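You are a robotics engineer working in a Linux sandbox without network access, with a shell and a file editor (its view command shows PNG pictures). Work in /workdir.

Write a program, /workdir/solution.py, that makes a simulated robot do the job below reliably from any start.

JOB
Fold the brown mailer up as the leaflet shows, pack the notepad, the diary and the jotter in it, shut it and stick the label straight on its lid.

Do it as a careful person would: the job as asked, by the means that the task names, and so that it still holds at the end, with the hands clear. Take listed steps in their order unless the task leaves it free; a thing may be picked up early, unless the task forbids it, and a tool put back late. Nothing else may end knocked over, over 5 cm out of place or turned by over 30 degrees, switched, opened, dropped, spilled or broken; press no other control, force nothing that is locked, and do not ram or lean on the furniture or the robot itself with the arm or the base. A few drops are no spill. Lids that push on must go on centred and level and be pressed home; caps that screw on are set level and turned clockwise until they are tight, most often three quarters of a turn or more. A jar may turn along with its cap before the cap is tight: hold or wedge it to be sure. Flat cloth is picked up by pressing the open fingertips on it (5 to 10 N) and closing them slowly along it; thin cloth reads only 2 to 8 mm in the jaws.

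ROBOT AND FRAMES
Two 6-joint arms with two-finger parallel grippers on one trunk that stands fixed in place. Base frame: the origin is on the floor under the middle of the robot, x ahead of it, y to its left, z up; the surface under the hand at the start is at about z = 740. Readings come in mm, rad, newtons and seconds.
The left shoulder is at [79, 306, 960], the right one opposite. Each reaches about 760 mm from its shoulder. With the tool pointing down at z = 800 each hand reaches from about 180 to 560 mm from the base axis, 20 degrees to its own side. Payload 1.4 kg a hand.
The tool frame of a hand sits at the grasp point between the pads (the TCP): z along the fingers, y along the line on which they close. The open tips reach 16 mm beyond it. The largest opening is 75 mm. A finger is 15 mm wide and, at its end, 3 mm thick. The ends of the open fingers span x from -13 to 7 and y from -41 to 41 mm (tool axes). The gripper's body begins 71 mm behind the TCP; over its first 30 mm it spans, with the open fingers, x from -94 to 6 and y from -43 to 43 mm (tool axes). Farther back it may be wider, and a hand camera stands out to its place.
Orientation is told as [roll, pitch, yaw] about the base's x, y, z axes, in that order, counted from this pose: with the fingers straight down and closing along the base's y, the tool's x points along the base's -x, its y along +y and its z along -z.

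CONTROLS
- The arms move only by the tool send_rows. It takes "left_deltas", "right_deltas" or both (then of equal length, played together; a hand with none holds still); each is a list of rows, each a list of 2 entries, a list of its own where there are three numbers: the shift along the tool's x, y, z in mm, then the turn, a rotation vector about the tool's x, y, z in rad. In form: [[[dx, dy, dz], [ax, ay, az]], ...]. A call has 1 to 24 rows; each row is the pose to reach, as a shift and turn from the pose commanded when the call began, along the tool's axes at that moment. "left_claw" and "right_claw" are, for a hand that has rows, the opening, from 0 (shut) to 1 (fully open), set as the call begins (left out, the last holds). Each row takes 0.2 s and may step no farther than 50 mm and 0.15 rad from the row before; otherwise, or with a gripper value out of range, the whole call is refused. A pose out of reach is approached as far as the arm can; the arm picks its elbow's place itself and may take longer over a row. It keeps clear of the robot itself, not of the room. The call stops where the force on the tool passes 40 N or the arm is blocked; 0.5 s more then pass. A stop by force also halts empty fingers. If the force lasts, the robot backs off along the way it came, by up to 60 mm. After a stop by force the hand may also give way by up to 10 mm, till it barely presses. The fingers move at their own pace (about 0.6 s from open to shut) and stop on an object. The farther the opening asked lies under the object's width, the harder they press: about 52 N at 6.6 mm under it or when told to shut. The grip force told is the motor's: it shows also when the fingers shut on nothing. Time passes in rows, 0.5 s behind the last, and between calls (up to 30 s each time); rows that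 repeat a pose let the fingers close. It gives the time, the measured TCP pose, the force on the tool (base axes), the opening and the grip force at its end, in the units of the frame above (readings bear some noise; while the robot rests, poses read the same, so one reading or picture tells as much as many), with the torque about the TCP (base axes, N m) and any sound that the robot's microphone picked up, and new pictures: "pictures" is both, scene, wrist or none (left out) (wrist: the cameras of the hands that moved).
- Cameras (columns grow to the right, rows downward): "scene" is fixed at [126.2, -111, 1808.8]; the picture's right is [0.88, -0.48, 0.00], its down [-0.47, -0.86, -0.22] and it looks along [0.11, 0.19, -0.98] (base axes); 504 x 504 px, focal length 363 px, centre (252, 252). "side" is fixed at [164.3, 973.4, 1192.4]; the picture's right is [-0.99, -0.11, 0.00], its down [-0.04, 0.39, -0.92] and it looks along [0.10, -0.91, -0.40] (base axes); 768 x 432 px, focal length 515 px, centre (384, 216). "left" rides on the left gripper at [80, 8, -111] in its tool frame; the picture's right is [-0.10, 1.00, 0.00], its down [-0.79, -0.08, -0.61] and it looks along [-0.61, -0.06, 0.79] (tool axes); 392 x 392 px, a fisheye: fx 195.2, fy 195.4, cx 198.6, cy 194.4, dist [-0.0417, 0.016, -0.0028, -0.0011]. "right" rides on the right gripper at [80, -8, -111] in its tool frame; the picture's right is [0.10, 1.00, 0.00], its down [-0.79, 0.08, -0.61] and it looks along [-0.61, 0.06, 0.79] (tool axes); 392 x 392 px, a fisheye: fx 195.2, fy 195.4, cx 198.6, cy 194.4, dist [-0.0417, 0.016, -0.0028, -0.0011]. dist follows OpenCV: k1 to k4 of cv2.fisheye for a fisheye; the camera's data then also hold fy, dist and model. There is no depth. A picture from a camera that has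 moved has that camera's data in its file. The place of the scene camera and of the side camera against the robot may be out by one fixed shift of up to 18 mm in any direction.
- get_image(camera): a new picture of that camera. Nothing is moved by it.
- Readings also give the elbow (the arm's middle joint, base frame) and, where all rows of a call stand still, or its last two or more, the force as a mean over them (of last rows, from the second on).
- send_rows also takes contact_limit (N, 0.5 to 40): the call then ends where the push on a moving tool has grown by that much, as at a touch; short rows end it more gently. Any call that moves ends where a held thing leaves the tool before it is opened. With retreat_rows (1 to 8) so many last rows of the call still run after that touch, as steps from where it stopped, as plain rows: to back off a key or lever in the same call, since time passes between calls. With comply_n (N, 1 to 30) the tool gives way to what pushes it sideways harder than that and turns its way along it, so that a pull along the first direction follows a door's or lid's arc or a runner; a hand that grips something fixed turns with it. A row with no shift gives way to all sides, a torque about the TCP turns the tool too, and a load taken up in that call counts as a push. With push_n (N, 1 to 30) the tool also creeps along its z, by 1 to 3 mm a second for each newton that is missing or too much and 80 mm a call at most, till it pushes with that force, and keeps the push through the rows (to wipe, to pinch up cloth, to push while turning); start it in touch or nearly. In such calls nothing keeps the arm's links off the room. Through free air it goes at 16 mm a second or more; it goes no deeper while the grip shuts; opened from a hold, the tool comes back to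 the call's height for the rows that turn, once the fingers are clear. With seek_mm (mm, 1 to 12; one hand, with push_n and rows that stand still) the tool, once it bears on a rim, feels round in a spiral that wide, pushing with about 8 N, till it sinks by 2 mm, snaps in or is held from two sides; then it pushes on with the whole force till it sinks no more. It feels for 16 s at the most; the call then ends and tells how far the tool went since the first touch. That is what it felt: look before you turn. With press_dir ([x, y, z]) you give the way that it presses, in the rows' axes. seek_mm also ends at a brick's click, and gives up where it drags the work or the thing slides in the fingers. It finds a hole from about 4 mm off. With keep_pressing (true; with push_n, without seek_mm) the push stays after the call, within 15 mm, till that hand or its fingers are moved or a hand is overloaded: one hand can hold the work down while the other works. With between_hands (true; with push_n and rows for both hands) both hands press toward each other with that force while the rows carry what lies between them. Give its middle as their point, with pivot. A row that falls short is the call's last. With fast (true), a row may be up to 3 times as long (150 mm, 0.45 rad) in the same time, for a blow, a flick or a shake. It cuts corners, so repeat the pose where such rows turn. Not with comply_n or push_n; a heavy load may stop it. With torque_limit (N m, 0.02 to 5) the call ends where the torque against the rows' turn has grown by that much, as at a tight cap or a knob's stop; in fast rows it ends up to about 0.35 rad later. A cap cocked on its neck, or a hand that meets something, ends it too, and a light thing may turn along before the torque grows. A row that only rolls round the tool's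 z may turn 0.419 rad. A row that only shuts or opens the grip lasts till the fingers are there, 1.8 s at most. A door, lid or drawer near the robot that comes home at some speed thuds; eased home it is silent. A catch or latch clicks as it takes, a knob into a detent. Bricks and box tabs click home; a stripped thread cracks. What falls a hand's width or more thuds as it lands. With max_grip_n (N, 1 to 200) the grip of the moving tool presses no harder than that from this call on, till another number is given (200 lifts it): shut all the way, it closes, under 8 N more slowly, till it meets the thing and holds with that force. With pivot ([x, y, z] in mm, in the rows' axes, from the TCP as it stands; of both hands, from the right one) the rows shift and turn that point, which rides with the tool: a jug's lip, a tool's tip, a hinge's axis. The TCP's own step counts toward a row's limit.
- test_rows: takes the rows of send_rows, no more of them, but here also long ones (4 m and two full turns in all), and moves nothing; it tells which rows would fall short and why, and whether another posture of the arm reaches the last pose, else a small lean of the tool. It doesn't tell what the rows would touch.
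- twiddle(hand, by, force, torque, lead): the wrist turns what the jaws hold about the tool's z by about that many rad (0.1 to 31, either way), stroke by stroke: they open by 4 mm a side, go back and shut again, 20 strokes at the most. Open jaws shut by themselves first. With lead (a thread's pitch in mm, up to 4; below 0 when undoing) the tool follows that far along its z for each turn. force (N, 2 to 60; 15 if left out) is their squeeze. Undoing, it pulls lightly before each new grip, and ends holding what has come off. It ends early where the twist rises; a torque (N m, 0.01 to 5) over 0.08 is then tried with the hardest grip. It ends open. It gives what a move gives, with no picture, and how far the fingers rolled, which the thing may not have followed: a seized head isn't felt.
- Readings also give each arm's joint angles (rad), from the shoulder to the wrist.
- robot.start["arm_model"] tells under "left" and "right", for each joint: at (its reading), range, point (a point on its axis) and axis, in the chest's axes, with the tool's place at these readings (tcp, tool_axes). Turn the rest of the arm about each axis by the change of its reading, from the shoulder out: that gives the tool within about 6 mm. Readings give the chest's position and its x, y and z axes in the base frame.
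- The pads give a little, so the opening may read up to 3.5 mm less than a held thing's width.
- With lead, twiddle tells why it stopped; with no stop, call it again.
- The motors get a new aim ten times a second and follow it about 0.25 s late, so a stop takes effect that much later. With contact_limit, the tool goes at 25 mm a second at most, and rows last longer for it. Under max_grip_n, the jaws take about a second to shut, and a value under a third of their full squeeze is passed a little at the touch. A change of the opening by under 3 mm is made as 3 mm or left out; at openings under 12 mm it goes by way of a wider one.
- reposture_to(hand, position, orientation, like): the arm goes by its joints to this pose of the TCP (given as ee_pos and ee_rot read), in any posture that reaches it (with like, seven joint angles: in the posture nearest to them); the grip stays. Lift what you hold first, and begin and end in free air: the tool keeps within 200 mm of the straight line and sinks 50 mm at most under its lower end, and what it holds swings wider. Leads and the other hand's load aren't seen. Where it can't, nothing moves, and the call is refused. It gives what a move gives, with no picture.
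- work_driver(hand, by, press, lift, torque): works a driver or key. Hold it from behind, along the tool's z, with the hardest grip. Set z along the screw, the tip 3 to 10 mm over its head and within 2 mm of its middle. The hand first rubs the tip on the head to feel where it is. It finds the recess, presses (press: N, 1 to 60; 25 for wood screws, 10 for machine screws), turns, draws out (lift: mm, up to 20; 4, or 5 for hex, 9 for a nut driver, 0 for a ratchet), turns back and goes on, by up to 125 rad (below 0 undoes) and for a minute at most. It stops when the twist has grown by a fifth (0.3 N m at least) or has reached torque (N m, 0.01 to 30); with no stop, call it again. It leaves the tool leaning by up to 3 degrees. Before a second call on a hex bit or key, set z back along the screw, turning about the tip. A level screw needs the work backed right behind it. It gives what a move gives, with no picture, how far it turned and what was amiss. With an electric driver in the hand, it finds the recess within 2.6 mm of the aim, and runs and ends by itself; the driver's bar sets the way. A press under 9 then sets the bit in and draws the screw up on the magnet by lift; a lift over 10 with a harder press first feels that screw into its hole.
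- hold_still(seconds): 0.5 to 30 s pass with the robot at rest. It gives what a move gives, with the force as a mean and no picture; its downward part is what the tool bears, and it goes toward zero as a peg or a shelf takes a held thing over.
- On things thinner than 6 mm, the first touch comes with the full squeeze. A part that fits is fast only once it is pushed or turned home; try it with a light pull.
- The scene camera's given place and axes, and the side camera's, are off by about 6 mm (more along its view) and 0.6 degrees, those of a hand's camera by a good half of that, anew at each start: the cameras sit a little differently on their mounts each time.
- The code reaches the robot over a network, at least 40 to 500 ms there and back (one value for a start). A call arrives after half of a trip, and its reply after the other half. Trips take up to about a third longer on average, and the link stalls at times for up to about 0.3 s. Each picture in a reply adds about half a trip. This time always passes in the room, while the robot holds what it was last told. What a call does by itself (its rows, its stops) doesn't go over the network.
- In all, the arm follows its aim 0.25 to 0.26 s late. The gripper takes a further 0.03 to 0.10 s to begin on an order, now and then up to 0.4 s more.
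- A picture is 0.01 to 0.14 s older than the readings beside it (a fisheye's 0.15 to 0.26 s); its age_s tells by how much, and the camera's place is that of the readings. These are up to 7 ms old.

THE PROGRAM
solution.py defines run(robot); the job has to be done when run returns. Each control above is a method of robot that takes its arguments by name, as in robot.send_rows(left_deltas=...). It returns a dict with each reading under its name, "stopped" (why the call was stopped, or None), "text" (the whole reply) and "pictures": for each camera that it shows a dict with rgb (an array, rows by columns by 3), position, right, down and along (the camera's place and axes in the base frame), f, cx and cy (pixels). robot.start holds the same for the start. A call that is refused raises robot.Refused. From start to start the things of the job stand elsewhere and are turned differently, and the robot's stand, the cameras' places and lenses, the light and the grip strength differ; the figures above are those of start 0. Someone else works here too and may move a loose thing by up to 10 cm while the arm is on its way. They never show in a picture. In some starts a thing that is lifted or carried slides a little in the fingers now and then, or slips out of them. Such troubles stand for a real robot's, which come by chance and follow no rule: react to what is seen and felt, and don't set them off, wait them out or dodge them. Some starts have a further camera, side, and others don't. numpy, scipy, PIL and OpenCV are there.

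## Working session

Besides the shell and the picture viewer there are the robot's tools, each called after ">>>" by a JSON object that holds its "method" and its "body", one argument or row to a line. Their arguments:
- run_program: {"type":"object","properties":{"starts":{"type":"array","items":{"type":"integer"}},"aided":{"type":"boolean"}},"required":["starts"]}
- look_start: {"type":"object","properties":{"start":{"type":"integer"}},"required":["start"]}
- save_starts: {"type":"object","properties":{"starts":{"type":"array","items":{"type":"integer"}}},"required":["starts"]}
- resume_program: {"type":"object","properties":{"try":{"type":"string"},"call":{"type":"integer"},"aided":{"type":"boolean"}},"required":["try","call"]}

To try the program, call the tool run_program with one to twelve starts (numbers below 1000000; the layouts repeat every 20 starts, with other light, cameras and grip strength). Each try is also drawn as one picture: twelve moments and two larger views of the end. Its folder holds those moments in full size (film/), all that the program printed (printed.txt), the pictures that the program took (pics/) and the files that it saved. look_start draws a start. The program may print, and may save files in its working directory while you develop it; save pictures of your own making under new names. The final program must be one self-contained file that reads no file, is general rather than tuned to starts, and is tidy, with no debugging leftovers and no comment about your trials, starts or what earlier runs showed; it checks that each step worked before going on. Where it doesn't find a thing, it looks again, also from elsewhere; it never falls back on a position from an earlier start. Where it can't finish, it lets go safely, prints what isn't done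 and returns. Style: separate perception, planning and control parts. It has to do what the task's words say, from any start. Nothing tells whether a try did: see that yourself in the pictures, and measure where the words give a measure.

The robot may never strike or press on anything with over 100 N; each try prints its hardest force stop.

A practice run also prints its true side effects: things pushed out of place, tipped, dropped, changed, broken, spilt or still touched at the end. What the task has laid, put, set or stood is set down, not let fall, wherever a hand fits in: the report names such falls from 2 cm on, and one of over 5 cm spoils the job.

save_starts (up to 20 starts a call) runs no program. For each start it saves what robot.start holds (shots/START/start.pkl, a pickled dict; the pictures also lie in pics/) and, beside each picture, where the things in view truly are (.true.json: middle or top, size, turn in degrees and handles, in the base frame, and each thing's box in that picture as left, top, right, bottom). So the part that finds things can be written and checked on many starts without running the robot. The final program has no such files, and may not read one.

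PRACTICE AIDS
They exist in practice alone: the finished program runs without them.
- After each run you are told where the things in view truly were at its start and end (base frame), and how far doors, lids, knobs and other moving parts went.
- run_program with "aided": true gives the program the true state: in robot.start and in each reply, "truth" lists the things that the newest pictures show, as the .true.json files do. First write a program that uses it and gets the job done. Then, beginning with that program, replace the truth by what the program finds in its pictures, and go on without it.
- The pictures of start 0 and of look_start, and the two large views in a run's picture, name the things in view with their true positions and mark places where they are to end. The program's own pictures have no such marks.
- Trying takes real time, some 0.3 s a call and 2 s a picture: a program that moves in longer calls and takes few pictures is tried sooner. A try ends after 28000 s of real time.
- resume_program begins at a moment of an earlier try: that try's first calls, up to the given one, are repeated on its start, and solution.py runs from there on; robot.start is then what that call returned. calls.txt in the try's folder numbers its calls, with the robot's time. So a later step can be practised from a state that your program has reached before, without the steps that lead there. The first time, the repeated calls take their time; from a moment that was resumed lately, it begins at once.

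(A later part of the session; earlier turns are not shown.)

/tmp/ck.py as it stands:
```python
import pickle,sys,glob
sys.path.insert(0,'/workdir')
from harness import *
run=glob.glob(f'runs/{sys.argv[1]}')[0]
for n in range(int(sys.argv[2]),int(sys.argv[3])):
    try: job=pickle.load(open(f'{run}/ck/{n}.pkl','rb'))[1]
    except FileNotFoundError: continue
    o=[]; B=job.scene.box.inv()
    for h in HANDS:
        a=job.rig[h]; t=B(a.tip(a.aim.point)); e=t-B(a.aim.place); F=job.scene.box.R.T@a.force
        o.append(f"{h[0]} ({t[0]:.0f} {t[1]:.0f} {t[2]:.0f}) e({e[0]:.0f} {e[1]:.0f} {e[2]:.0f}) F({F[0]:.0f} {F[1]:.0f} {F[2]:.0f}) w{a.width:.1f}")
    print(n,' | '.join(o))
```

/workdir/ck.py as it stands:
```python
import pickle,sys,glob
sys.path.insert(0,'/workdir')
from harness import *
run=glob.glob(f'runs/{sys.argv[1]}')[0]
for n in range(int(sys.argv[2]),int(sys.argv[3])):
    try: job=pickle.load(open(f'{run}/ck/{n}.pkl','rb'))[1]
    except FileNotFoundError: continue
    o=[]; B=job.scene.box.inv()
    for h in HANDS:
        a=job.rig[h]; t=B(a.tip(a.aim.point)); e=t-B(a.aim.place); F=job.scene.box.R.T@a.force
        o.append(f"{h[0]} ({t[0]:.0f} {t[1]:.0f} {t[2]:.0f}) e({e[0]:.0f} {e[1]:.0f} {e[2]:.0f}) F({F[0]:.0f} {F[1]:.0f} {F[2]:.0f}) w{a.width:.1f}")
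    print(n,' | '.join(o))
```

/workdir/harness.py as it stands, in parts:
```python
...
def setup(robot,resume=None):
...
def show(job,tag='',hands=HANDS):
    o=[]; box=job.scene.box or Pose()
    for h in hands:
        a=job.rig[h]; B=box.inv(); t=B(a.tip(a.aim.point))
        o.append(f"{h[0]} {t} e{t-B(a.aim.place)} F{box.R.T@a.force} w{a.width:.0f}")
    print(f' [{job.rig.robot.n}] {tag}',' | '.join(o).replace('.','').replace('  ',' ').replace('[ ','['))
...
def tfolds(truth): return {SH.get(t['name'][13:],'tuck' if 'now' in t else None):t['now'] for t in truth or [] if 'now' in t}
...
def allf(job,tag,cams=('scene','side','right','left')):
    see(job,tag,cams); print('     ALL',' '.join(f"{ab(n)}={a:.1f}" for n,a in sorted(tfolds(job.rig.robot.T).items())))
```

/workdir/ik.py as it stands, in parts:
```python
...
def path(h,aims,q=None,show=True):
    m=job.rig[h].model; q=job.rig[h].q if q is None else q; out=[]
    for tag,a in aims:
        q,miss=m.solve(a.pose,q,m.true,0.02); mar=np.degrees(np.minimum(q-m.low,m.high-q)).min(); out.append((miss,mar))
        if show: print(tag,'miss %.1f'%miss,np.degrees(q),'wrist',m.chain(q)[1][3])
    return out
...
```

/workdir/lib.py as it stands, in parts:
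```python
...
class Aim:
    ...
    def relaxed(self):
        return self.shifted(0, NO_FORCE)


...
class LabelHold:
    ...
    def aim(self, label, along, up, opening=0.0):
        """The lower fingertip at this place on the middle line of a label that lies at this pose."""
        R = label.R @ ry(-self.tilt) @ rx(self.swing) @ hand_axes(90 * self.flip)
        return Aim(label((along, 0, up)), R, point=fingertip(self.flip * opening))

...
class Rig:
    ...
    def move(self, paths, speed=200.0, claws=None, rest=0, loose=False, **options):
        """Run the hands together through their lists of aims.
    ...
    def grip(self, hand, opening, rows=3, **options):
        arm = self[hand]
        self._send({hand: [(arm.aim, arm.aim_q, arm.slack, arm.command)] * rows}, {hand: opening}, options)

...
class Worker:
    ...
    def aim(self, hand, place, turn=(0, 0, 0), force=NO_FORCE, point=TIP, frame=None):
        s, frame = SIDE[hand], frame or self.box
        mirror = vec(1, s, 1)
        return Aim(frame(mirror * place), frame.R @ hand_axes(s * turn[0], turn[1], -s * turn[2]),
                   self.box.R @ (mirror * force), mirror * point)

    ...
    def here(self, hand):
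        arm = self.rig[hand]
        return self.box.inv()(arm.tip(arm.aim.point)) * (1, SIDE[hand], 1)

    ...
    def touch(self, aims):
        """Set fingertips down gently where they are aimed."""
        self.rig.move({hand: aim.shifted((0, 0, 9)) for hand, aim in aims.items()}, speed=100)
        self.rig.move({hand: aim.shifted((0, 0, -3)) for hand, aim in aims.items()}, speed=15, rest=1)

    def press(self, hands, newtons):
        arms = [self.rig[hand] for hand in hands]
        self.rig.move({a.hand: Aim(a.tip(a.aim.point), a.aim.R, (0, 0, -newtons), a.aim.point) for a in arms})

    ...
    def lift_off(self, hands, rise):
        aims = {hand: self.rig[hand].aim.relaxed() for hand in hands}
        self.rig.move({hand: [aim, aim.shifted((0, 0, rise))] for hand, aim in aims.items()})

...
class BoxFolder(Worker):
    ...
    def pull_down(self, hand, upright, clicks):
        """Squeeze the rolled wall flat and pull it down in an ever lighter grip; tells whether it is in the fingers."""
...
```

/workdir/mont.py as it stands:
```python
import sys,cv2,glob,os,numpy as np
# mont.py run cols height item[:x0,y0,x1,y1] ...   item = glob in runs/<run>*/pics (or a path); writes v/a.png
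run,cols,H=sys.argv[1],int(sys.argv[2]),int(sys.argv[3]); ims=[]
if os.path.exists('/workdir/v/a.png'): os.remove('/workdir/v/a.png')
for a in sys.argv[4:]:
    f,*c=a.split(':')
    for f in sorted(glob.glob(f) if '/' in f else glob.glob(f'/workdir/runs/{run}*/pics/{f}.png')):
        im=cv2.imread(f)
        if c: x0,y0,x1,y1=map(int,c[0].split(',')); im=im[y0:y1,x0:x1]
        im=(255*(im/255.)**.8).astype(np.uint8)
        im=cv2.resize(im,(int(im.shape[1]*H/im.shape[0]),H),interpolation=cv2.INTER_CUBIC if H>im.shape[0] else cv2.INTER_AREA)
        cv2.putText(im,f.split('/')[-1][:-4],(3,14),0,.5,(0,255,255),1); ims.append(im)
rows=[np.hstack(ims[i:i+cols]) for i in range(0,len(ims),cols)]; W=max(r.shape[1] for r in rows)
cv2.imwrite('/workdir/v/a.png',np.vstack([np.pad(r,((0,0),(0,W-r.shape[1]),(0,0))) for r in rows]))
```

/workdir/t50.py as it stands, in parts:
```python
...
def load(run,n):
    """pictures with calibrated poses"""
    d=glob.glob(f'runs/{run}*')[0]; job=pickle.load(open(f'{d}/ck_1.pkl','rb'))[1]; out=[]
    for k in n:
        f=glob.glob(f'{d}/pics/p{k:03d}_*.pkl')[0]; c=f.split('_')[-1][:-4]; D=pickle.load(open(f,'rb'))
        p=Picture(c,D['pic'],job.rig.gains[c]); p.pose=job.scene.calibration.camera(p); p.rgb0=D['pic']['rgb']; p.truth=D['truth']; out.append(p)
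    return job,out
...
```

```bash
cd /workdir && cat harness.py full.py; python3 ck.py 148_start77 240 275
```

```text
import sys,pickle,glob,cv2,os,time,inspect,traceback,numpy as np
import lib
from lib import *
L,R=HANDS
class Job:
    def __init__(s,robot): s.rig=Rig(robot); s.scene=Scene(s.rig); s.offset=Pose(); s.tf={}; s.tb=None
    def __call__(s,W): return W(s.rig,s.scene)
class Rec:
    """dev wrapper: counts calls, logs, keeps pictures with truth"""
    def __init__(s,robot,n=0):
        s.rb=robot; s.start=robot.start; s.Refused=robot.Refused; s.n=n; s.T=[]; s.job=None; s.tag=''
    def _do(s,name,kw):
        if s.job is not None and name not in('get_image','test_rows'): dump(s.job,f'ck/{s.n}.pkl')
        r=getattr(s.rb,name)(**kw); s.n+=1; s.last=r
        for c,p in (r.get('pictures') or {}).items():
            cv2.imwrite(f'pics/p{s.n:03d}{s.tag}_{c}.png',p['rgb'][...,::-1])
            pickle.dump(dict(pic=p,truth=r.get('truth'),box=s.job.scene.box,folds=dict(s.job.scene.folds),where=stack()),open(f'pics/p{s.n:03d}_{c}.pkl','wb'))
        if r.get('pictures'): s.T+=r.get('truth') or []
        if name=='send_rows':
            ex=[l for l in r['text'].split('\n') if l and not l.startswith(('time_s','left_','right_','chest','stops so far')) and 'allow a turn' not in l]
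            if ex: print(f'   [{s.n}] {"/".join(stack()[:2])}:',' | '.join(ex)[:170])
        return r
    def __getattr__(s,name): return lambda **kw:s._do(name,kw)
SKIP={'persist','move','grip','<lambda>','repeat','fold','attempt','_send','_do','picture','look','<listcomp>','send','stack','run','go','locate','_locate','flow','<genexpr>','<module>','w','snap','see'}
def stack(): return [f.function for f in inspect.stack(0) if f.function not in SKIP and f.filename.endswith(('lib.py','solution.py'))]
def dump(job,f):
    os.makedirs('ck',exist_ok=True); rec=job.rig.robot; job.rig.robot=None; pickle.dump((rec.n,job),open(f,'wb')); job.rig.robot=rec
J=[]
def setup(robot,resume=None):
    sys.stdout=open('log.txt','w',buffering=1); np.set_printoptions(precision=0,suppress=True,linewidth=200); os.makedirs('pics',exist_ok=True)
    if resume:
        f=f'ck/{resume[1]}' if isinstance(resume[1],int) else f'ck_{resume[1]}'
        n,job=pickle.load(open(glob.glob(f'/workdir/runs/{resume[0]}*/{f}.pkl')[0],'rb')); rec=Rec(robot,n); job.rig.robot=rec
        for a in job.rig.arms.values(): a.__dict__.setdefault('adrift',False)
        [job.scene.__dict__.setdefault(*x) for x in (('packed',0),('labelled',False))]
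        print('resumed at',n,'off',round(np.linalg.norm(np.array(robot.start['left_ee_pos'])-job.rig['left'].reading.p),1))
    else:
        rec=Rec(robot); job=Job(rec)
    rec.job=job; J[:]=[job]
    return job
def guard(f):
    def run(robot):
        try: f(robot)
        except Exception as e:
            tb=traceback.extract_tb(e.__traceback__); print('EXC',type(e).__name__,str(e)[:160],[(t.name,t.lineno) for t in tb if t.name not in SKIP][-4:])
            if J:
                try: show(J[0],'at exc'); see(J[0],'exc',('side','scene','left','right'))
                except Exception as e2: print(e2)
        print('END')
    return run
def flow(job,first=0,last=99):
    for i,(name,W,step,creases) in enumerate(STEPS):
        if first<=i<=last:
            print(f'== {i} {step.__name__} @{job.rig.robot.n}'); dump(job,f'ck_{i}.pkl'); persist(job(W),step,creases)
            if i==0: align(job); S=Stations(job.scene); print('  stations',S.raising.p[:2],S.folding.p[:2],S.rolling.p[:2],S.packing.p[:2])
    dump(job,f'ck_{min(last+1,len(STEPS))}.pkl'); print(f'== done @{job.rig.robot.n} cpu {time.process_time():.0f}')
def show(job,tag='',hands=HANDS):
    o=[]; box=job.scene.box or Pose()
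    for h in hands:
        a=job.rig[h]; B=box.inv(); t=B(a.tip(a.aim.point))
        o.append(f"{h[0]} {t} e{t-B(a.aim.place)} F{box.R.T@a.force} w{a.width:.0f}")
    print(f' [{job.rig.robot.n}] {tag}',' | '.join(o).replace('.','').replace('  ',' ').replace('[ ','['))
SH={'front wall':'front','back wall':'back','lid':'lid'}
for h in HANDS:
    for a,b in (('front ear','front ear'),('back ear','back ear'),('outer wall','outer'),('wall top','top'),('inner wall','inner'),('lid wing','wing')): SH[f'{h} {a}']=f'{h} {b}'
def tfolds(truth): return {SH.get(t['name'][13:],'tuck' if 'now' in t else None):t['now'] for t in truth or [] if 'now' in t}
def ab(n): return n if ' ' not in n else n[0].upper()+''.join(w[0] for w in n.split()[1:])
def brief(f): return ' '.join(f"{ab(n)}={a:.0f}" for n,a in sorted(f.items()))
CEN={'back':(88,0),'front':(-87.7,0),'lid':(174.2,0),'tuck':(257,0),'floor':(0,0)}
for h,s in SIDE.items():
    for n,c in (('back ear',(86.7,131)),('front ear',(-86.7,131)),('inner',(0,201.5)),('wing',(175.6,118.5)),('outer',(0,137.4)),('top',(0,169.8))): CEN[f'{h} {n}']=(c[0],s*c[1])
def tstate(T,box,folds):
    seen=tfolds(T); miss=[n for n in CREASES if n not in seen]; obs={}
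    for t in T:
        if 'now' in t: obs[SH.get(t['name'][13:],'tuck')]=t
        if t['name']=='brown mailer': obs['floor']=t
    def st(x): return Pose(box.p+x[:3],rot(x[3:6]*.01)@box.R),dict(seen,**{n:folds.get(n,0)+a for n,a in zip(miss,x[6:])})
    def res(x):
        B,f=st(x); P=panel_poses(f); r=[x[6:]*.01,x[:6]*1e-4]
        for n,t in obs.items():
            r.append((B@P[n])((*CEN[n],1.5))-t['centre']-vec(0,0,.5))
            if n!='floor': r.append(50*((B@P[n]).R@vec(*PANELS[n][2],0)-t['axis']))
        return np.concatenate(r)
    return st(least_squares(res,np.zeros(6+len(miss))).x)
def truth(job,T):
    """true box (model frame, as locate gives it), tilt, roll, folds seen"""
    B,f=tstate(T,job.offset.inv()@job.scene.box,job.tf); B=job.offset@B; v=B.R[:,1]; yaw=np.degrees(np.arctan2(-v[0],v[1]))
    u=rz(-yaw)@B.R[:,0]; tilt=np.degrees(np.arctan2(-u[2],u[0]))
    return on_table(*(B((59,0,1.5))[:2]-rz(yaw)[:2,0]*(59+1.5*np.sin(np.radians(tilt)))),yaw),tilt,np.degrees(np.arcsin(v[2])),f,tfolds(T)
def report(job,T,tag):
    if not tfolds(T): return print('  ',tag,'no truth')
    B,tilt,roll,f,seen=truth(job,T); sc=job.scene; e=B.inv()@sc.box
    ch={n:a for n,a in seen.items() if abs(a-job.tf.get(n,0))>2.5}; job.tf={**job.tf,**seen}
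    err={n:sc.folds[n] for n,a in seen.items() if abs(sc.folds[n]-a)>6}
    if abs(sc.folds['tilt']-tilt)>3: err['tilt']=sc.folds['tilt']
    print(f'  [{job.rig.robot.n}] {tag} ({B.p[0]:.0f},{B.p[1]:.0f},{B.yaw:.0f})'+(f' tilt{tilt:.0f}' if abs(tilt)>2 else '')+(f' roll{roll:.0f}' if abs(roll)>2 else ''),brief(ch),
          (f'ERR({e.p[0]:.0f},{e.p[1]:.0f},{e.yaw:.0f})' if np.linalg.norm(e.p)>2.5 or abs(e.yaw)>1.2 else ''),('THINKS '+brief(err)) if err and tag.startswith('loc') else '',f'm{sc.match:.2f}' if getattr(sc,'match',1)<.33 else '')
def see(job,tag,cams=('side','scene')):
    rec=job.rig.robot; rec.tag='_'+tag; rec.T=[]
    for c in cams:
        if c in job.rig.gains: rec.get_image(camera=c)
    rec.tag=''; report(job,rec.T,tag); return {t['name']:t for t in rec.T}
_loc=Scene.locate
def _locate(sc,*a,**k):
    rec=sc.rig.robot; rec.T=[]; _loc(sc,*a,**k)
    if rec.T: report(rec.job,rec.T,'loc '+(stack()+[''])[0])
Scene.locate=_locate
def align(job):
    rec=job.rig.robot; T=rec.T[-60:]
    if not T: return
    B,_=tstate(T,job.scene.box,{}); job.offset=job.scene.box@on_table(*B.p[:2],B.yaw).inv(); N={t['name']:t for t in rec.T}
    print('  offset',(job.offset(B.p)-B.p)[:2],round(job.offset.yaw,1),'errs',[thing(job,N,n,p) for n,p in {**job.scene.books,'label':job.scene.label}.items()])
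def thing(job,N,n,p):
    if n not in N: return '?'
    t=N[n]; d=p.p-job.offset(t['centre']); return f"{d[0]:.0f},{d[1]:.0f},{wrap(p.yaw-t['yaw']-job.offset.yaw-90*(n=='label'),180):.0f}"
_sight=Packer.sight
def sight(w,book,*a):
    rec=w.rig.robot; rec.T=[]; before=w.scene.books[book]; r=_sight(w,book,*a); p=w.scene.books[book]
    print(f'  [{rec.n}] {stack()[0]} {book} {p.p[:2]} {p.yaw:.0f} moved {np.linalg.norm(p.p-before.p):.0f} err',thing(rec.job,{t['name']:t for t in rec.T},book,p)); return r
Packer.sight=sight
_pk=Packer.lies_packed
def packed(w,book,layer):
    rec=w.rig.robot; rec.T=[]; r=_pk(w,book,layer); N={t['name']:t for t in rec.T}; t=N.get(book)
    print(f'  [{rec.n}] packed {book}',r,t and (w.box.inv()(rec.job.offset(t['centre'])),round(wrap(t['yaw']-w.box.yaw-90,180)),t['tilt'])); return r
Packer.lies_packed=packed
def label(job,tag,cams=('scene','side','left')):
    t=see(job,tag,cams).get('label'); B=job.scene.box
    print('     label',t and (B.inv()(job.offset(t['centre'])),round(t['yaw']+90-B.yaw,1),t.get('tilt')))
_fr=lib.fit_label
def fr(P,pose,**k):
    r=_fr(P,pose,**k); e=pose.inv()@r[0]; print(f'  [{J[0].rig.robot.n}] rect {stack()[0]} ({e.p[0]:.1f},{e.p[1]:.1f},{e.yaw:.1f}) drop {r[1]:.2f}',*[('true',pose.inv()(J[0].offset(t['centre']))) for t in (J[0].rig.robot.T[-40:])[::-1] if t['name']=='label'][:1]) if J else 0; return r
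lib.fit_label=fr
_pl=Labeller.prepare
def pl(w):
    h=_pl(w); s=w.box; print('   hold',h.tilt,h.swing,h.flip,'station',s.p[:2],round(s.yaw),'label',w.scene.label.p[:2],round(w.scene.label.yaw)) if J else 0; return h
Labeller.prepare=pl
_lw=Labeller.left_way
def lw(w,ways):
    ways=list(ways); r=_lw(w,ways); print('   left way',[x is r for x in ways].index(True)) if J else 0; return r
Labeller.left_way=lw
WATCH={}   # function name -> cameras to look with after each move
_mv=Rig._send
def send(rig,plan,claws,options,*a):
    st=stack()
    try: _mv(rig,plan,claws,options,*a)
    finally:
        hit=[n for n in st if n in WATCH]
        if hit:
            show(rig.robot.job,st[0])
            if WATCH[hit[0]]: see(rig.robot.job,st[0],WATCH[hit[0]])
Rig._send=send

def _binit(e,*a):
    Exception.__init__(e,*a)
    if J: print('   BLOCKED',str(a[0])[:70],'/'.join([n for n in stack() if n not in('_binit','commands','route')][:2]))
Blocked.__init__=_binit
def allf(job,tag,cams=('scene','side','right','left')):
    see(job,tag,cams); print('     ALL',' '.join(f"{ab(n)}={a:.1f}" for n,a in sorted(tfolds(job.rig.robot.T).items())))
import sys; sys.path.insert(0,'/workdir'); from harness import *
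@guard
def run(robot):
    job=setup(robot)
    flow(job)
    for h in HANDS: job(Worker).back_off(h)
    label(job,'end')
240 l (56 79 101) e(-9 5 -8) F(4 2 20) w2.2 | r (-10 -47 121) e(-2 3 -4) F(-0 -1 -3) w0.0
244 l (56 78 101) e(-10 5 -8) F(4 2 19) w2.2 | r (-3 -232 93) e(-1 0 -2) F(2 2 1) w0.0
245 l (55 78 101) e(-10 5 -8) F(4 1 20) w2.2 | r (-13 -218 61) e(-1 0 -3) F(2 -1 1) w0.0
246 l (54 77 102) e(-11 4 -8) F(3 3 19) w2.2 | r (-12 -151 88) e(0 6 5) F(6 0 -2) w0.0
247 l (54 77 102) e(-11 4 -8) F(5 4 18) w2.2 | r (-12 -106 95) e(-0 7 6) F(2 -1 2) w59.9
248 l (55 78 101) e(-11 5 -8) F(4 2 19) w2.2 | r (-15 -86 17) e(-7 -10 -8) F(0 1 4) w60.1
249 l (55 78 101) e(-10 5 -8) F(4 1 19) w2.2 | r (-14 -108 20) e(-6 -3 -2) F(-0 1 4) w8.5
250 l (55 78 101) e(-10 5 -8) F(4 0 18) w2.2 | r (-21 -110 14) e(-7 -2 -6) F(2 3 19) w8.5
251 l (55 78 101) e(-10 5 -8) F(3 1 20) w2.2 | r (-19 -109 14) e(-6 -2 -5) F(0 2 19) w8.8
252 l (55 78 101) e(-10 5 -8) F(3 1 20) w2.2 | r (-19 -109 13) e(-5 -1 -6) F(1 0 18) w9.2
253 l (55 78 101) e(-10 5 -8) F(4 1 19) w2.2 | r (-19 -109 13) e(-5 -1 -6) F(1 1 17) w9.0
254 l (55 78 101) e(-11 5 -8) F(3 1 19) w2.2 | r (-21 -109 2) e(-8 -2 -18) F(2 2 11) w9.4
255 l (55 78 101) e(-11 5 -8) F(4 -1 20) w2.2 | r (-19 -109 4) e(-6 -2 -16) F(-0 0 1) w9.2
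256 l (55 78 101) e(-11 5 -8) F(3 1 18) w2.2 | r (-18 -108 7) e(-4 -0 -13) F(1 2 -6) w9.2
257 l (55 78 101) e(-11 5 -8) F(4 0 20) w2.2 | r (-10 -99 21) e(-2 4 -1) F(-3 -2 -0) w30.2
258 l (54 78 102) e(-11 5 -8) F(4 0 19) w2.2 | r (-23 -103 80) e(-1 -0 2) F(3 2 -2) w30.2
259 l (54 78 102) e(-11 5 -8) F(3 2 20) w2.2 | r (-8 -103 77) e(-0 1 2) F(-5 -6 -1) w0.0
260 l (54 78 102) e(-11 5 -8) F(3 2 20) w2.2 | r (-8 -103 70) e(0 1 -0) F(2 2 2) w0.0
261 l (54 78 102) e(-11 5 -8) F(3 0 19) w2.2 | r (-8 -101 60) e(-0 3 2) F(-1 -2 2) w0.0
262 l (54 78 102) e(-11 5 -8) F(4 1 19) w2.2 | r (-9 -101 58) e(-1 0 -2) F(1 1 10) w0.0
263 l (54 78 102) e(-11 5 -8) F(4 -0 18) w2.2 | r (-9 -101 57) e(-1 0 -2) F(-0 -0 11) w0.0
264 l (54 78 102) e(-11 5 -8) F(5 1 19) w2.2 | r (-9 -103 56) e(1 -2 -2) F(1 1 20) w0.0
265 l (54 78 102) e(-11 5 -8) F(4 1 19) w2.2 | r (-9 -103 56) e(0 -2 -2) F(2 3 19) w0.0
266 l (54 78 102) e(-11 5 -8) F(3 2 19) w2.2 | r (-10 -105 53) e(-1 -2 -2) F(3 4 22) w0.0
267 l (54 78 102) e(-11 5 -8) F(4 -0 20) w2.2 | r (-10 -105 53) e(-1 -2 -2) F(0 2 22) w0.0
268 l (54 78 102) e(-12 5 -8) F(4 0 19) w2.2 | r (-9 -105 70) e(-0 -2 -6) F(-4 -4 -2) w0.0
269 l (55 77 102) e(-10 4 -8) F(3 -1 18) w2.2 | r (-9 -76 77) e(-1 -1 -3) F(3 4 -0) w59.6
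270 l (55 77 102) e(-11 4 -8) F(3 -1 18) w2.2 | r (-12 -100 15) e(-4 -24 -10) F(-3 -3 3) w59.6
271 l (55 78 102) e(-10 5 -7) F(3 1 18) w2.2 | r (-11 -126 21) e(-3 -21 -1) F(-4 -4 5) w22.5
272 l (55 78 102) e(-10 5 -7) F(2 1 19) w2.2 | r (-11 -125 21) e(-3 -20 -1) F(-3 -2 5) w21.2
273 l (55 78 102) e(-10 5 -8) F(3 -1 20) w2.2 | r (-11 -111 22) e(-3 -8 0) F(-5 -5 1) w30.1
274 l (55 78 102) e(-11 5 -8) F(2 -0 19) w2.2 | r (-17 -105 79) e(5 -2 1) F(1 1 -4) w30.1
```

```bash
cd /workdir && ./lg 148_start77 2>/dev/null | sed -n 1,80p | cut -c1-220; cat > solution.py <<'E'
import sys; sys.path.insert(0,'/workdir'); from harness import *
@guard
def run(robot):
    job=setup(robot,('148_start77',248))
    w=job(BoxFolder); rig=job.rig
    allf(job,'rolled')
    lean = np.interp(w.box.p[0], (372, 390), (22, 30)); upright=(0,lean,0); hand=R
    rig.move({hand: w.aim(hand, (-8, 105, 22), upright)}, claws={hand: 0}, rest=5, max_grip_n=200); show(job)
    allf(job,'pinched')
    rig.move({hand: w.aim(hand, w.here(hand), upright, (0, 0, -25))}); show(job)
    allf(job,'pulled')
    for squeeze in (14, 10, 8):
        rig.grip(hand, 0, 4, max_grip_n=squeeze); show(job)
    allf(job,'pulled8')
    rig.grip(hand, 0, 4, max_grip_n=6); show(job)
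    allf(job,'pulled6')
E
```

```text
#### 148_start77
== 0 survey @0
 offset [-7. -2.] -0.2 errs ['1,3,1', '-2,-2,0', '1,-0,-1', '1,2,1']
 stations [335. 80.] [396. 140.] [400. 15.] [360. 15.]
== 1 make_room @41
 [44] slide_one notepad [308. 400.] 102 moved 1 err 1,2,0
 [55] slide_one notepad [308. 430.] 103 moved 2 err 0,1,-0
 [58] slide_one jotter [622. 347.] 116 moved 1 err 1,-1,-1
 [71] slide_one jotter [623. 252.] 110 moved 350 err 2,1,1
 [74] slide_one jotter [623. 251.] 111 moved 1 err 2,-1,1
 [86] slide_one jotter [465. 561.] 109 moved 3 err 1,-1,-0
== 2 place_blank @86
 [98] loc drag (344,83,2)
== 3 raise_back_wall @98
 [105] loc pry_wing (345,83,2)
 [115] loc raise_back_wall (345,83,2) Lw=13
 [127] loc raise_back_wall (347,85,2) back=43
== 4 raise_front_wall @127
 [132] loc raise_front_wall (347,84,1) tilt41
 [140] loc bend_front_wall (349,82,3) front=98
 [144] loc bend_front_wall (396,140,5) front=89
 [151] loc raise_front_wall (396,141,5) front=50
 [165] loc overfold_front_wall (403,143,1) front=83 Lfe=-12 Rfe=-12 THINKS front=61 Lfe=-41 Rfe=-41 m0.30
 [173] loc raise_front_wall (402,143,1) Lfe=-40 Rfe=-41
== 5 fold_ears @173
 [179] loc fold_ears (402,142,1) Lfe=89
 [185] loc fold_ears (402,142,1) back=30 Lbe=90
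 [192] loc hold_front_wall (401,142,2) front=90 m0.32
 [197] loc hold_front_wall (401,142,2)
 [203] loc fold_ears (401,142,1) Rfe=89
 [209] loc fold_ears (401,142,1) Rbe=90
== 6 fold_right_wall @209
 [219] loc fold_right_wall (399,152,2) back=33
 [230] loc fold_right_wall (399,152,2) Ro=38
 [238] loc fold_right_wall (392,153,6) back=86 Lw=1 THINKS Lw=16
 [244] loc beside_flap (388,155,3) back=92 lid=-3 THINKS Lw=16
Trying again: the right wall does not click into the floor.
 [316] loc start_over (280,145,4) back=39 Lw=8 lid=25 Ri=55 Ro=12 ERR(3,-1,0) THINKS back=60 Lw=16 lid=-1 Ri=94 m0.18
 [328] loc hold_front_wall (280,145,4) back=35 Rbe=83 Rt=31 THINKS back=57 front=68 Ri=94 Rt=-4 m0.18
 [333] loc hold_front_wall (280,145,4) THINKS back=58 front=68 Ri=93 Rt=-5 m0.24
 [341] loc fold_right_wall (392,140,6) THINKS Lw=16 Ri=92 Rt=-6
 [353] loc hold_front_wall (392,141,6) front=90 THINKS back=57 Ri=92 Rt=-6 m0.32
 [358] loc hold_front_wall (392,141,6) THINKS back=56 Ri=92 Rt=-6
 [368] loc fold_right_wall (388,141,5) THINKS back=54 Ri=90 Rt=-7
 [378] loc fold_right_wall (384,141,5) THINKS back=47 Ri=89 Rt=-8
 [388] loc fold_right_wall (380,141,5) THINKS Ri=89 Rt=-7
Trying again: the right outer crease does not stay folded.
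 [398] loc start_over (379,141,4) THINKS Ri=89 Rt=-5
 [410] loc hold_front_wall (380,141,5) THINKS Ri=88 Rt=-6
 [415] loc hold_front_wall (380,141,5) THINKS Ri=88 Rt=-5
 [425] loc fold_right_wall (377,141,5) THINKS Ri=88 Rt=-5
 [435] loc fold_right_wall (373,141,4) THINKS Ri=88 Rt=-5
 [445] loc fold_right_wall (372,139,4) THINKS Ri=88 Rt=-4
EXC Failed the right outer crease does not stay folded [('fold_right_wall', 1687)]
 [445] at exc l [-60 37 31] e[-3 -2 0] F[-1 -2 16] w2 | r [-21 -221 170] e[-4 -4 0] F[0 -1 -3] w0
 [449] exc (372,139,4)
END
```

>>> {"method": "resume_program", "body": {
  "try": "148_start77",
  "call": 248,
  "aided": true
}}

```text
start 77: the program ran to its end; ended at 411 s after 26 calls; force stops 0; side effects: order box is still touched; order box lid is still touched; order box left dust is still touched; order box right side is still touched; order box right inner is still touched; picture: runs/149_start77/film.png
truly, at the start (base frame, mm): brown mailer middle [413.0, 83.0, 741.0], turned -108.0 degrees; notepad middle [314.0, 399.0, 748.0], turned 102.0 degrees; brown mailer inside top [416.0, 82.0, 743.0], turned -108.0 degrees; diary middle [488.0, 427.0, 748.0], turned 89.0 degrees; jotter middle [627.0, 350.0, 748.0], turned -63.0 degrees; label middle [421.0, -219.0, 815.0], turned -97.0 degrees; brown mailer left front ear middle [370.0, 235.0, 741.0], turned to -0.0 degrees (shut 90.0, open 0.0); brown mailer right front ear middle [290.0, -15.0, 741.0], turned to -0.0 degrees (shut 90.0, open 0.0); brown mailer front wall middle [329.0, 110.0, 741.0], turned to 0.0 degrees (shut 90.0, open 0.0); brown mailer right wall top middle [361.0, -78.0, 741.0], turned to 0.0 degrees (shut 90.0, open 0.0); brown mailer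 right outer wall middle [370.0, -47.0, 741.0], turned to 0.0 degrees (shut 90.0, open 0.0); brown mailer right inner wall middle [351.0, -108.0, 741.0], turned to 0.0 degrees (shut 90.0, open 0.0); brown mailer left outer wall middle [455.0, 214.0, 741.0], turned to 0.0 degrees (shut 90.0, open 0.0); brown mailer left wall top middle [465.0, 245.0, 741.0], turned to 0.0 degrees (shut 90.0, open 0.0); brown mailer left inner wall middle [474.0, 275.0, 741.0], turned to 0.0 degrees (shut 90.0, open 0.0); brown mailer right back ear middle [455.0, -68.0, 741.0], turned to 0.0 degrees (shut 90.0, open 0.0)
truly, at the end (base frame, mm): brown mailer middle [393.0, 157.0, 741.0], turned -87.0 degrees; notepad middle [314.0, 431.0, 748.0], turned 103.0 degrees; brown mailer inside top [397.0, 157.0, 743.0], turned -87.0 degrees; jotter middle [470.0, 564.0, 748.0], turned -70.0 degrees; label middle [421.0, -219.0, 815.0], turned -97.0 degrees; brown mailer right front ear middle [366.0, 50.0, 769.0], turned to 89.6 degrees (shut 90.0, open 0.0); brown mailer left lid wing middle [444.0, 278.0, 858.0], turned to 3.3 degrees (shut 90.0, open 0.0); brown mailer right outer wall middle [399.0, 48.0, 771.0], turned to 89.8 degrees (shut 90.0, open 0.0); brown mailer right inner wall middle [399.0, 55.0, 773.0], turned to 105.0 degrees (shut 90.0, open 0.0); brown mailer right wall top middle [399.0, 52.0, 800.0], turned to 75.2 degrees (shut 90.0, open 0.0); brown mailer left back ear middle [420.0, 263.0, 769.0], turned to 89.4 degrees (shut 90.0, open 0.0); brown mailer lid middle [452.0, 160.0, 857.0], turned to -2.0 degrees (shut 90.0, open 0.0); brown mailer front wall middle [335.0, 154.0, 770.0], turned to 90.6 degrees (shut 90.0, open 0.0); brown mailer tuck flap middle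 [453.0, 160.0, 940.0], turned to 0.0 degrees (shut 90.0, open 0.0); brown mailer back wall middle [452.0, 160.0, 771.0], turned to 91.3 degrees (shut 90.0, open 0.0); brown mailer left front ear middle [355.0, 260.0, 769.0], turned to 88.9 degrees (shut 90.0, open 0.0)
truly, parts that move: brown mailer left front ear turns from 90 (shut) to 0 (open) degrees: -0 at the start, -78.9 to 172 on the way, 88.9 at the end; brown mailer right front ear turns from 90 (shut) to 0 (open) degrees: -0 at the start, -78.9 to 172 on the way, 89.6 at the end; brown mailer front wall turns from 90 (shut) to 0 (open) degrees: 0 at the start, 0 to 162.1 on the way, 90.6 at the end; brown mailer right wall top turns from 90 (shut) to 0 (open) degrees: 0 at the start, 0 to 76.1 on the way, 75.2 at the end; brown mailer right outer wall turns from 90 (shut) to 0 (open) degrees: 0 at the start, 0 to 90.3 on the way, 89.8 at the end; brown mailer right inner wall turns from 90 (shut) to 0 (open) degrees: 0 at the start, 0 to 112.9 on the way, 105 at the end; brown mailer left outer wall turns from 90 (shut) to 0 (open) degrees: 0 at the start, 0 to 0.8 on the way, 0.2 at the end; brown mailer left wall top turns from 90 (shut) to 0 (open) degrees: 0 at the start, 0 to 0.2 on the way, 0.1 at the end
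```

```bash
cd /workdir && cat runs/149*/log.txt; ls runs/149*/pics | grep png; grep -n "LOCKED_SIDE =" -A3 src/*.py; sed -n '/^PANELS/,/^def panel_poses/p' src/a_geometry.py
```

```text
resumed at 248 off 0.4
  [252] rolled (387,155,3) Ri=83 Ro=88 Rt=76   
     ALL front=90.6 Lbe=89.4 Lw=3.4 lid=-2.1 Rbe=89.5 Rfe=89.5 Ri=83.1 Ro=88.3 Rt=76.1 Rw=-1.5 tuck=0.0
 [253]  l [55 78 101] e[-10  5 -8] F[3 1 19] w2 | r [-13 -107  20] e[-5 -2 -2] F[-1 -1 3] w8
  [257] pinched (387,155,3) Ri=113 Rt=67   
     ALL back=91.3 front=90.6 Lbe=89.4 Lw=3.4 lid=-2.0 Rfe=89.8 Ri=112.7 Ro=90.3 Rt=67.2 Rw=-1.5 tuck=0.0
 [258]  l [55 78 101] e[-10  5 -8] F[5 1 20] w2 | r [-19 -110  15] e[-6 -2 -5] F[1 1 19] w8
  [262] pulled (387,155,3)    
     ALL front=90.6 Lbe=89.4 Lw=3.3 lid=-2.0 Rfe=89.7 Ri=112.8 Ro=90.1 Rt=67.1 Rw=-1.5 tuck=0.0
 [263]  l [55 78 101] e[-10  5 -8] F[4 -0 19] w2 | r [-19 -109  15] e[-6 -2 -5] F[1 2 19] w9
 [264]  l [55 78 101] e[-10  5 -8] F[3 1 19] w2 | r [-18 -109  15] e[-5 -2 -6] F[-0 1 18] w9
 [265]  l [55 78 101] e[-10  5 -8] F[3 1 18] w2 | r [-18 -109  14] e[-5 -2 -6] F[1 0 17] w9
  [269] pulled8 (387,155,3) Ri=109 Rt=71   
     ALL front=90.6 Lbe=89.4 Lw=3.3 lid=-2.0 Rfe=89.6 Ri=108.8 Ro=89.9 Rt=71.3 Rw=-1.5 tuck=0.0
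 [270]  l [55 78 101] e[-10  5 -8] F[3 0 20] w2 | r [-22 -109  1] e[-8 -2 -19] F[2 3 12] w9
  [274] pulled6 (387,155,3) Ri=105 Rt=75   
     ALL back=91.3 front=90.6 Lbe=89.4 Lfe=88.9 Lw=3.3 lid=-2.0 Rfe=89.6 Ri=105.0 Ro=89.8 Rt=75.2 tuck=0.0
END
286_scene.png
287_side.png
288_right.png
289_left.png
291_scene.png
292_side.png
293_right.png
294_left.png
296_scene.png
297_side.png
298_right.png
299_left.png
303_scene.png
304_side.png
305_right.png
306_left.png
308_scene.png
309_side.png
310_right.png
311_left.png
p249_rolled_scene.png
p250_rolled_side.png
p251_rolled_right.png
p252_rolled_left.png
p254_pinched_scene.png
p255_pinched_side.png
p256_pinched_right.png
p257_pinched_left.png
p259_pulled_scene.png
p260_pulled_side.png
p261_pulled_right.png
p262_pulled_left.png
p266_pulled8_scene.png
p267_pulled8_side.png
p268_pulled8_right.png
p269_pulled8_left.png
p271_pulled6_scene.png
p272_pulled6_side.png
p273_pulled6_right.png
p274_pulled6_left.png
src/a_geometry.py:150:LOCKED_SIDE = {"front ear": 90.0, "back ear": 90.0, "outer": 90.0, "top": 82.0, "inner": 98.0}
src/a_geometry.py-151-
src/a_geometry.py-152-
src/a_geometry.py-153-def panel_poses(folds, floor=Pose()):
PANELS = die_cut()
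CREASES = [name for name in PANELS if name != "floor"]
LOCKED_SIDE = {"front ear": 90.0, "back ear": 90.0, "outer": 90.0, "top": 82.0, "inner": 98.0}


def panel_poses(folds, floor=Pose()):
```

```bash
cd /workdir && python3 mont.py 149_start77 3 400 p251_rolled_right p256_pinched_right p273_pulled6_right p252_rolled_left p257_pinched_left p274_pulled6_left
```

```text
(no output)
```

View /workdir/v/a.png

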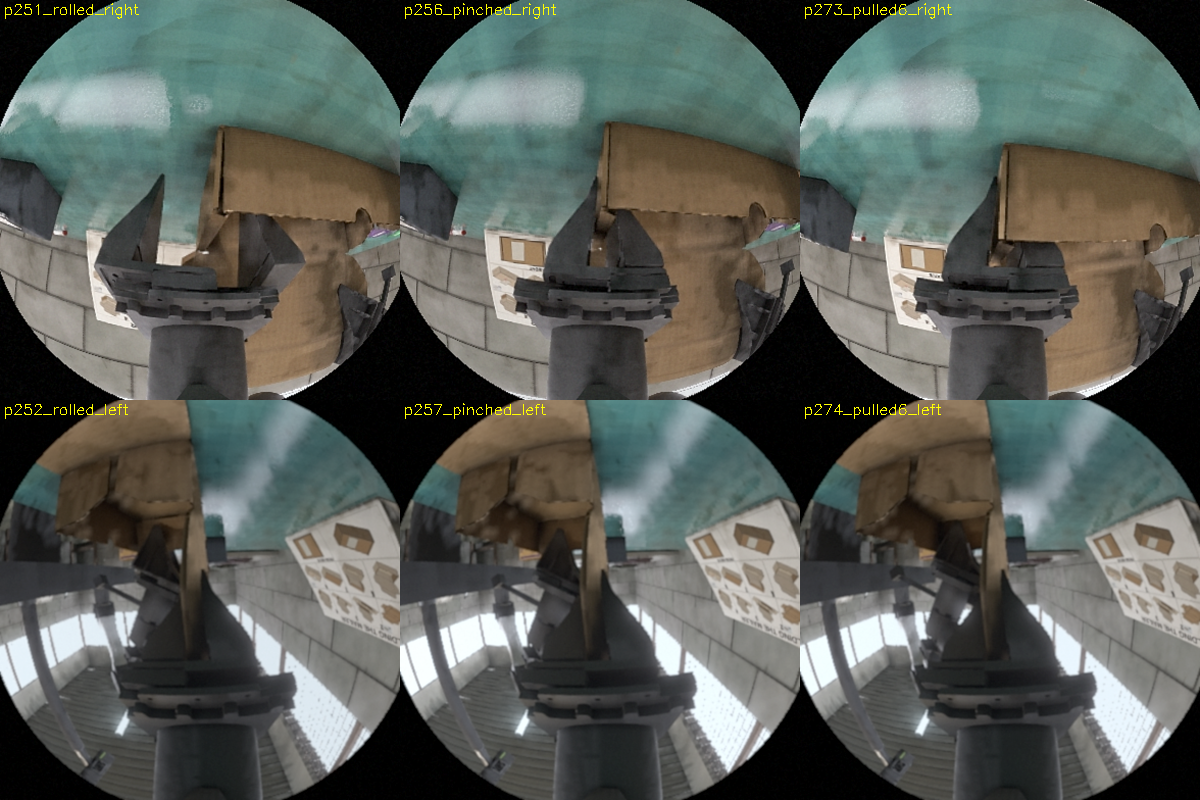

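```bash
cd /workdir && cat > solution.py <<'E'
import sys; sys.path.insert(0,'/workdir'); from harness import *
@guard
def run(robot):
    job=setup(robot,('148_start77',248))
    w=job(BoxFolder); rig=job.rig
    lean = np.interp(w.box.p[0], (372, 390), (22, 30)); upright=(0,lean,0); hand=R
    w.pull_down(hand,upright,99); show(job); allf(job,'pulled',('scene','left'))
    turn = (-60, 15, 0)
    rig.move({hand: rig[hand].aim.relaxed()}, rest=1); show(job); allf(job,'relaxed',('scene','left'))
    rig.move({hand: w.aim(hand, (-8, 103, 22), upright)}, claws={hand: 30}, rest=2); show(job); allf(job,'opened',('scene','left'))
    rig.move({hand: w.aim(hand, (-22, 103, 78), upright)}); show(job); allf(job,'up',('scene','left'))
    rig.move({hand: w.aim(hand, (-8, 104, 75), turn)}, claws={hand: 0}, rest=1)
    w.touch({hand: w.aim(hand, (-8, 104, 61), turn)}); show(job); allf(job,'touch')
    for newtons in (12, 17, 22):
        w.press([hand], newtons)
        rig.grip(hand, 0, 2); show(job); allf(job,'press')
E
```

```text
(no output)
```

>>> {"method": "resume_program", "body": {
  "try": "148_start77",
  "call": 248,
  "aided": true
}}

```text
start 77: the program ran to its end; ended at 430 s after 43 calls; force stops 0; side effects: order box lid is still touched; order box left dust is still touched; order box right roll is still touched; picture: runs/150_start77/film.png
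truly, at the start (base frame, mm): brown mailer middle [413.0, 83.0, 741.0], turned -108.0 degrees; notepad middle [314.0, 399.0, 748.0], turned 102.0 degrees; brown mailer inside top [416.0, 82.0, 743.0], turned -108.0 degrees; diary middle [488.0, 427.0, 748.0], turned 89.0 degrees; jotter middle [627.0, 350.0, 748.0], turned -63.0 degrees; label middle [421.0, -219.0, 815.0], turned -97.0 degrees; brown mailer left front ear middle [370.0, 235.0, 741.0], turned to -0.0 degrees (shut 90.0, open 0.0); brown mailer right front ear middle [290.0, -15.0, 741.0], turned to -0.0 degrees (shut 90.0, open 0.0); brown mailer front wall middle [329.0, 110.0, 741.0], turned to 0.0 degrees (shut 90.0, open 0.0); brown mailer right wall top middle [361.0, -78.0, 741.0], turned to 0.0 degrees (shut 90.0, open 0.0); brown mailer right outer wall middle [370.0, -47.0, 741.0], turned to 0.0 degrees (shut 90.0, open 0.0); brown mailer right inner wall middle [351.0, -108.0, 741.0], turned to 0.0 degrees (shut 90.0, open 0.0); brown mailer left outer wall middle [455.0, 214.0, 741.0], turned to 0.0 degrees (shut 90.0, open 0.0); brown mailer left wall top middle [465.0, 245.0, 741.0], turned to 0.0 degrees (shut 90.0, open 0.0); brown mailer left inner wall middle [474.0, 275.0, 741.0], turned to 0.0 degrees (shut 90.0, open 0.0); brown mailer right back ear middle [455.0, -68.0, 741.0], turned to 0.0 degrees (shut 90.0, open 0.0)
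truly, at the end (base frame, mm): brown mailer middle [393.0, 157.0, 741.0], turned -87.0 degrees; notepad middle [314.0, 431.0, 748.0], turned 103.0 degrees; brown mailer inside top [397.0, 157.0, 743.0], turned -87.0 degrees; jotter middle [470.0, 564.0, 748.0], turned -70.0 degrees; label middle [421.0, -219.0, 815.0], turned -97.0 degrees; brown mailer right wall top middle [398.0, 52.0, 800.0], turned to 81.5 degrees (shut 90.0, open 0.0); brown mailer left lid wing middle [444.0, 278.0, 858.0], turned to 3.5 degrees (shut 90.0, open 0.0); brown mailer right inner wall middle [398.0, 55.0, 772.0], turned to 97.7 degrees (shut 90.0, open 0.0); brown mailer right outer wall middle [398.0, 48.0, 771.0], turned to 89.6 degrees (shut 90.0, open 0.0); brown mailer right lid wing middle [457.0, 41.0, 858.0], turned to -1.4 degrees (shut 90.0, open 0.0); brown mailer left back ear middle [420.0, 263.0, 769.0], turned to 89.4 degrees (shut 90.0, open 0.0); brown mailer lid middle [451.0, 160.0, 857.0], turned to -1.9 degrees (shut 90.0, open 0.0); brown mailer front wall middle [334.0, 154.0, 770.0], turned to 90.5 degrees (shut 90.0, open 0.0); brown mailer tuck flap middle [452.0, 160.0, 940.0], turned to 0.0 degrees (shut 90.0, open 0.0); brown mailer back wall middle [451.0, 160.0, 771.0], turned to 91.3 degrees (shut 90.0, open 0.0); brown mailer left front ear middle [355.0, 260.0, 769.0], turned to 88.9 degrees (shut 90.0, open 0.0)
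truly, parts that move: brown mailer left front ear turns from 90 (shut) to 0 (open) degrees: -0 at the start, -0 to 88.9 on the way, 88.9 at the end; brown mailer right front ear turns from 90 (shut) to 0 (open) degrees: -0 at the start, -0 to 89.8 on the way, 89.6 at the end; brown mailer front wall turns from 90 (shut) to 0 (open) degrees: 0 at the start, 0 to 90.6 on the way, 90.5 at the end; brown mailer right wall top turns from 90 (shut) to 0 (open) degrees: 0 at the start, 0 to 81.5 on the way, 81.5 at the end; brown mailer right outer wall turns from 90 (shut) to 0 (open) degrees: 0 at the start, 0 to 90.3 on the way, 89.6 at the end; brown mailer right inner wall turns from 90 (shut) to 0 (open) degrees: 0 at the start, 0 to 112 on the way, 97.7 at the end; brown mailer left outer wall turns from 90 (shut) to 0 (open) degrees: 0 at the start, 0 to 0 on the way, 0 at the end; brown mailer left wall top turns from 90 (shut) to 0 (open) degrees: 0 at the start, 0 to 0 on the way, 0 at the end
```

```bash
cd /workdir && cat runs/150*/log.txt | cut -c1-170
```

```text
resumed at 248 off 0.4
 [255]  l [55 78 101] e[-10  5 -8] F[4 -0 19] w2 | r [-18 -109  4] e[-6 -2 -17] F[0 -0 1] w9
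  [257] pulled (387,155,3) Ri=105 Ro=90 Rt=75   
     ALL back=91.3 front=90.5 Lbe=89.4 Lfe=88.9 Lw=3.4 lid=-2.0 Rbe=89.6 Rfe=89.6 Ri=104.9 Ro=89.8 Rt=75.3 tuck=0.0
 [258]  l [55 78 102] e[-10  5 -8] F[4 1 19] w2 | r [-16 -108  6] e[-4 -0 -14] F[2 4 -7] w9
  [260] relaxed (386,155,3)    
     ALL back=91.3 front=90.5 Lbe=89.4 Lfe=88.9 Lw=3.5 lid=-1.9 Ri=105.1 Ro=89.8 Rt=75.1 tuck=0.0
 [261]  l [55 78 101] e[-10  5 -8] F[3 1 19] w2 | r [-8 -100  22] e[0 3 -0] F[-1 -1 -1] w30
  [263] opened (386,155,3)    
     ALL back=91.2 front=90.5 Lbe=89.4 Lfe=88.9 Lw=3.6 lid=-1.9 Ri=104.9 Ro=89.8 Rt=74.1 Rw=-1.5 tuck=0.0
 [264]  l [55 78 101] e[-10  5 -8] F[4 1 20] w2 | r [-23 -102  80] e[-1 1 2] F[1 -0 -3] w30
  [266] up (386,155,3)    
     ALL back=91.2 front=90.5 Lbe=89.4 Lfe=88.9 Lw=3.6 lid=-1.9 Ri=104.9 Ro=89.8 Rt=74.1 Rw=-1.5 tuck=0.0
 [269]  l [55 78 102] e[-10  5 -8] F[4 0 20] w2 | r [-9 -104  62] e[-1 0 4] F[-1 -0 4] w0
  [273] touch (386,155,3)    
     ALL back=91.2 front=90.5 Lbe=89.4 Lfe=88.9 Lw=3.5 lid=-1.9 Ri=104.9 Ro=89.8 Rt=74.1 Rw=-1.5 tuck=0.0
 [275]  l [55 78 101] e[-10  5 -8] F[3 1 19] w2 | r [-10 -103  59] e[-1 0 -2] F[2 1 9] w0
  [279] press (386,155,3) Ri=99 Rt=80   
     ALL back=91.2 front=90.5 Lbe=89.4 Lfe=88.9 Lw=3.5 lid=-1.9 Ri=98.9 Ro=89.6 Rt=80.3 Rw=-1.5 tuck=0.0
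 [281]  l [55 78 101] e[-10  5 -8] F[4 0 19] w2 | r [-10 -103  57] e[-0 -0 -2] F[1 0 17] w0
  [285] press (386,155,3)    
     ALL back=91.2 front=90.5 Lbe=89.4 Lfe=88.9 Lw=3.5 lid=-1.9 Ri=98.8 Ro=89.6 Rt=80.3 Rw=-1.4 tuck=0.0
 [287]  l [55 78 101] e[-10  5 -8] F[4 1 19] w2 | r [-12 -105  55] e[-1 -1 -3] F[2 2 22] w0
  [291] press (386,155,3)    
     ALL back=91.3 front=90.5 Lbe=89.4 Lfe=88.9 Lw=3.5 lid=-1.9 Ri=97.7 Ro=89.6 Rt=81.5 Rw=-1.4 tuck=0.0
END
```

```bash
cd /workdir && grep -n -i "click" runs/148_start77/log.txt | head; cat lg; echo; for r in runs/148_start*; do echo $r $(grep -i "click" $r/log.txt | sed -E 's/ +\[([0-9]+)\] ([a-z_]+)\/.*(a click|clicks|click).*/\1:\2/' | cut -c1-40 | tr '\n' ' '); done; grep -i click runs/148_start82/log.txt | head -5
```

```text
36:Trying again: the right wall does not click into the floor.
#!/bin/bash
# lg RUN [tail lines]
for d in /workdir/runs/$1*/; do echo "#### $(basename $d)"; tail -n ${2:-500} $d/log.txt | sed -E 's/ +$//; s/  +/ /g'; done

runs/148_start61 294:pull_down 317:pull_down
runs/148_start64 237:pull_down 259:pull_down
runs/148_start65 216:pull_down 237:pull_down
runs/148_start67
runs/148_start68
runs/148_start69 233:pull_down 255:pull_down
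runs/148_start74 249:pull_down 270:pull_down
runs/148_start76 236:pull_down 257:pull_down
runs/148_start77 Trying again: the right wall does not cl
runs/148_start82 248:press 276:pull_down
runs/148_start83 221:pull_down 242:pull_down
runs/148_start86 227:pull_down 248:pull_down
   [248] press/press_top: heard: click, click
   [276] pull_down/lock_side: heard: click, click
```

```bash
cd /workdir && cat >> solution.py <<'E'
    w.lift_off([hand],20); show(job); allf(job,'lifted')
    w.touch({hand: w.aim(hand, (-8, 102, 61), turn)}); show(job)
    for newtons in (10, 20, 28):
        w.press([hand], newtons)
        rig.grip(hand, 0, 2); show(job); allf(job,'press')
    w.lift_off([hand],20); show(job); allf(job,'lifted')
    import pprint; pprint.pprint([t for t in job.rig.robot.T if 'right' in t['name'] and ('wall' in t['name'])][:4], width=220)
E
python3 - <<'E'
import pickle,glob
from harness import tfolds
for r in sorted(glob.glob('runs/148_start*')):
    fs=sorted(glob.glob(r+'/pics/p3[0-9][0-9]_scene.pkl'))
    for f in fs[-1:]:
        t=tfolds(pickle.load(open(f,'rb'))['truth']); print(r,{k:v for k,v in t.items() if k and k.endswith(('outer','top','inner'))})
E
```

```text
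runs/148_start61 {'left top': 82.1, 'left outer': 89.6, 'left inner': 97.1}
runs/148_start64 {'right top': 79.9, 'left top': 80.8, 'right outer': 89.6, 'right inner': 99.2, 'left outer': 89.6, 'left inner': 98.4}
runs/148_start65 {'left top': 85.0, 'left outer': 89.5, 'left inner': 94.3, 'right top': 80.8}
runs/148_start67 {'right outer': 18.0, 'right inner': 68.2, 'right top': 52.5}
runs/148_start69 {'left top': 80.8, 'right top': 83.0, 'left inner': 98.4, 'right inner': 96.2, 'left outer': 89.6}
runs/148_start74 {'right top': 81.3, 'left top': 80.4, 'right inner': 97.9, 'left inner': 98.8, 'right outer': 89.6}
runs/148_start76 {'right top': 80.1, 'left top': 80.1, 'right outer': 89.6, 'right inner': 99.0, 'left outer': 89.6, 'left inner': 99.1}
runs/148_start77 {'left outer': 0.3, 'left top': 0.1, 'right inner': 55.1, 'left inner': -0.0, 'right top': 30.9}
runs/148_start82 {'left top': 81.9, 'right top': 78.4, 'right inner': 100.8, 'left inner': 97.3, 'left outer': 89.6}
runs/148_start83 {'right top': 80.6, 'left top': 83.0, 'right outer': 89.6, 'right inner': 98.6, 'left outer': 89.6, 'left inner': 96.3}
runs/148_start86 {'right top': 80.1, 'left top': 81.0, 'right outer': 89.6, 'right inner': 99.1, 'left outer': 89.6}
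```

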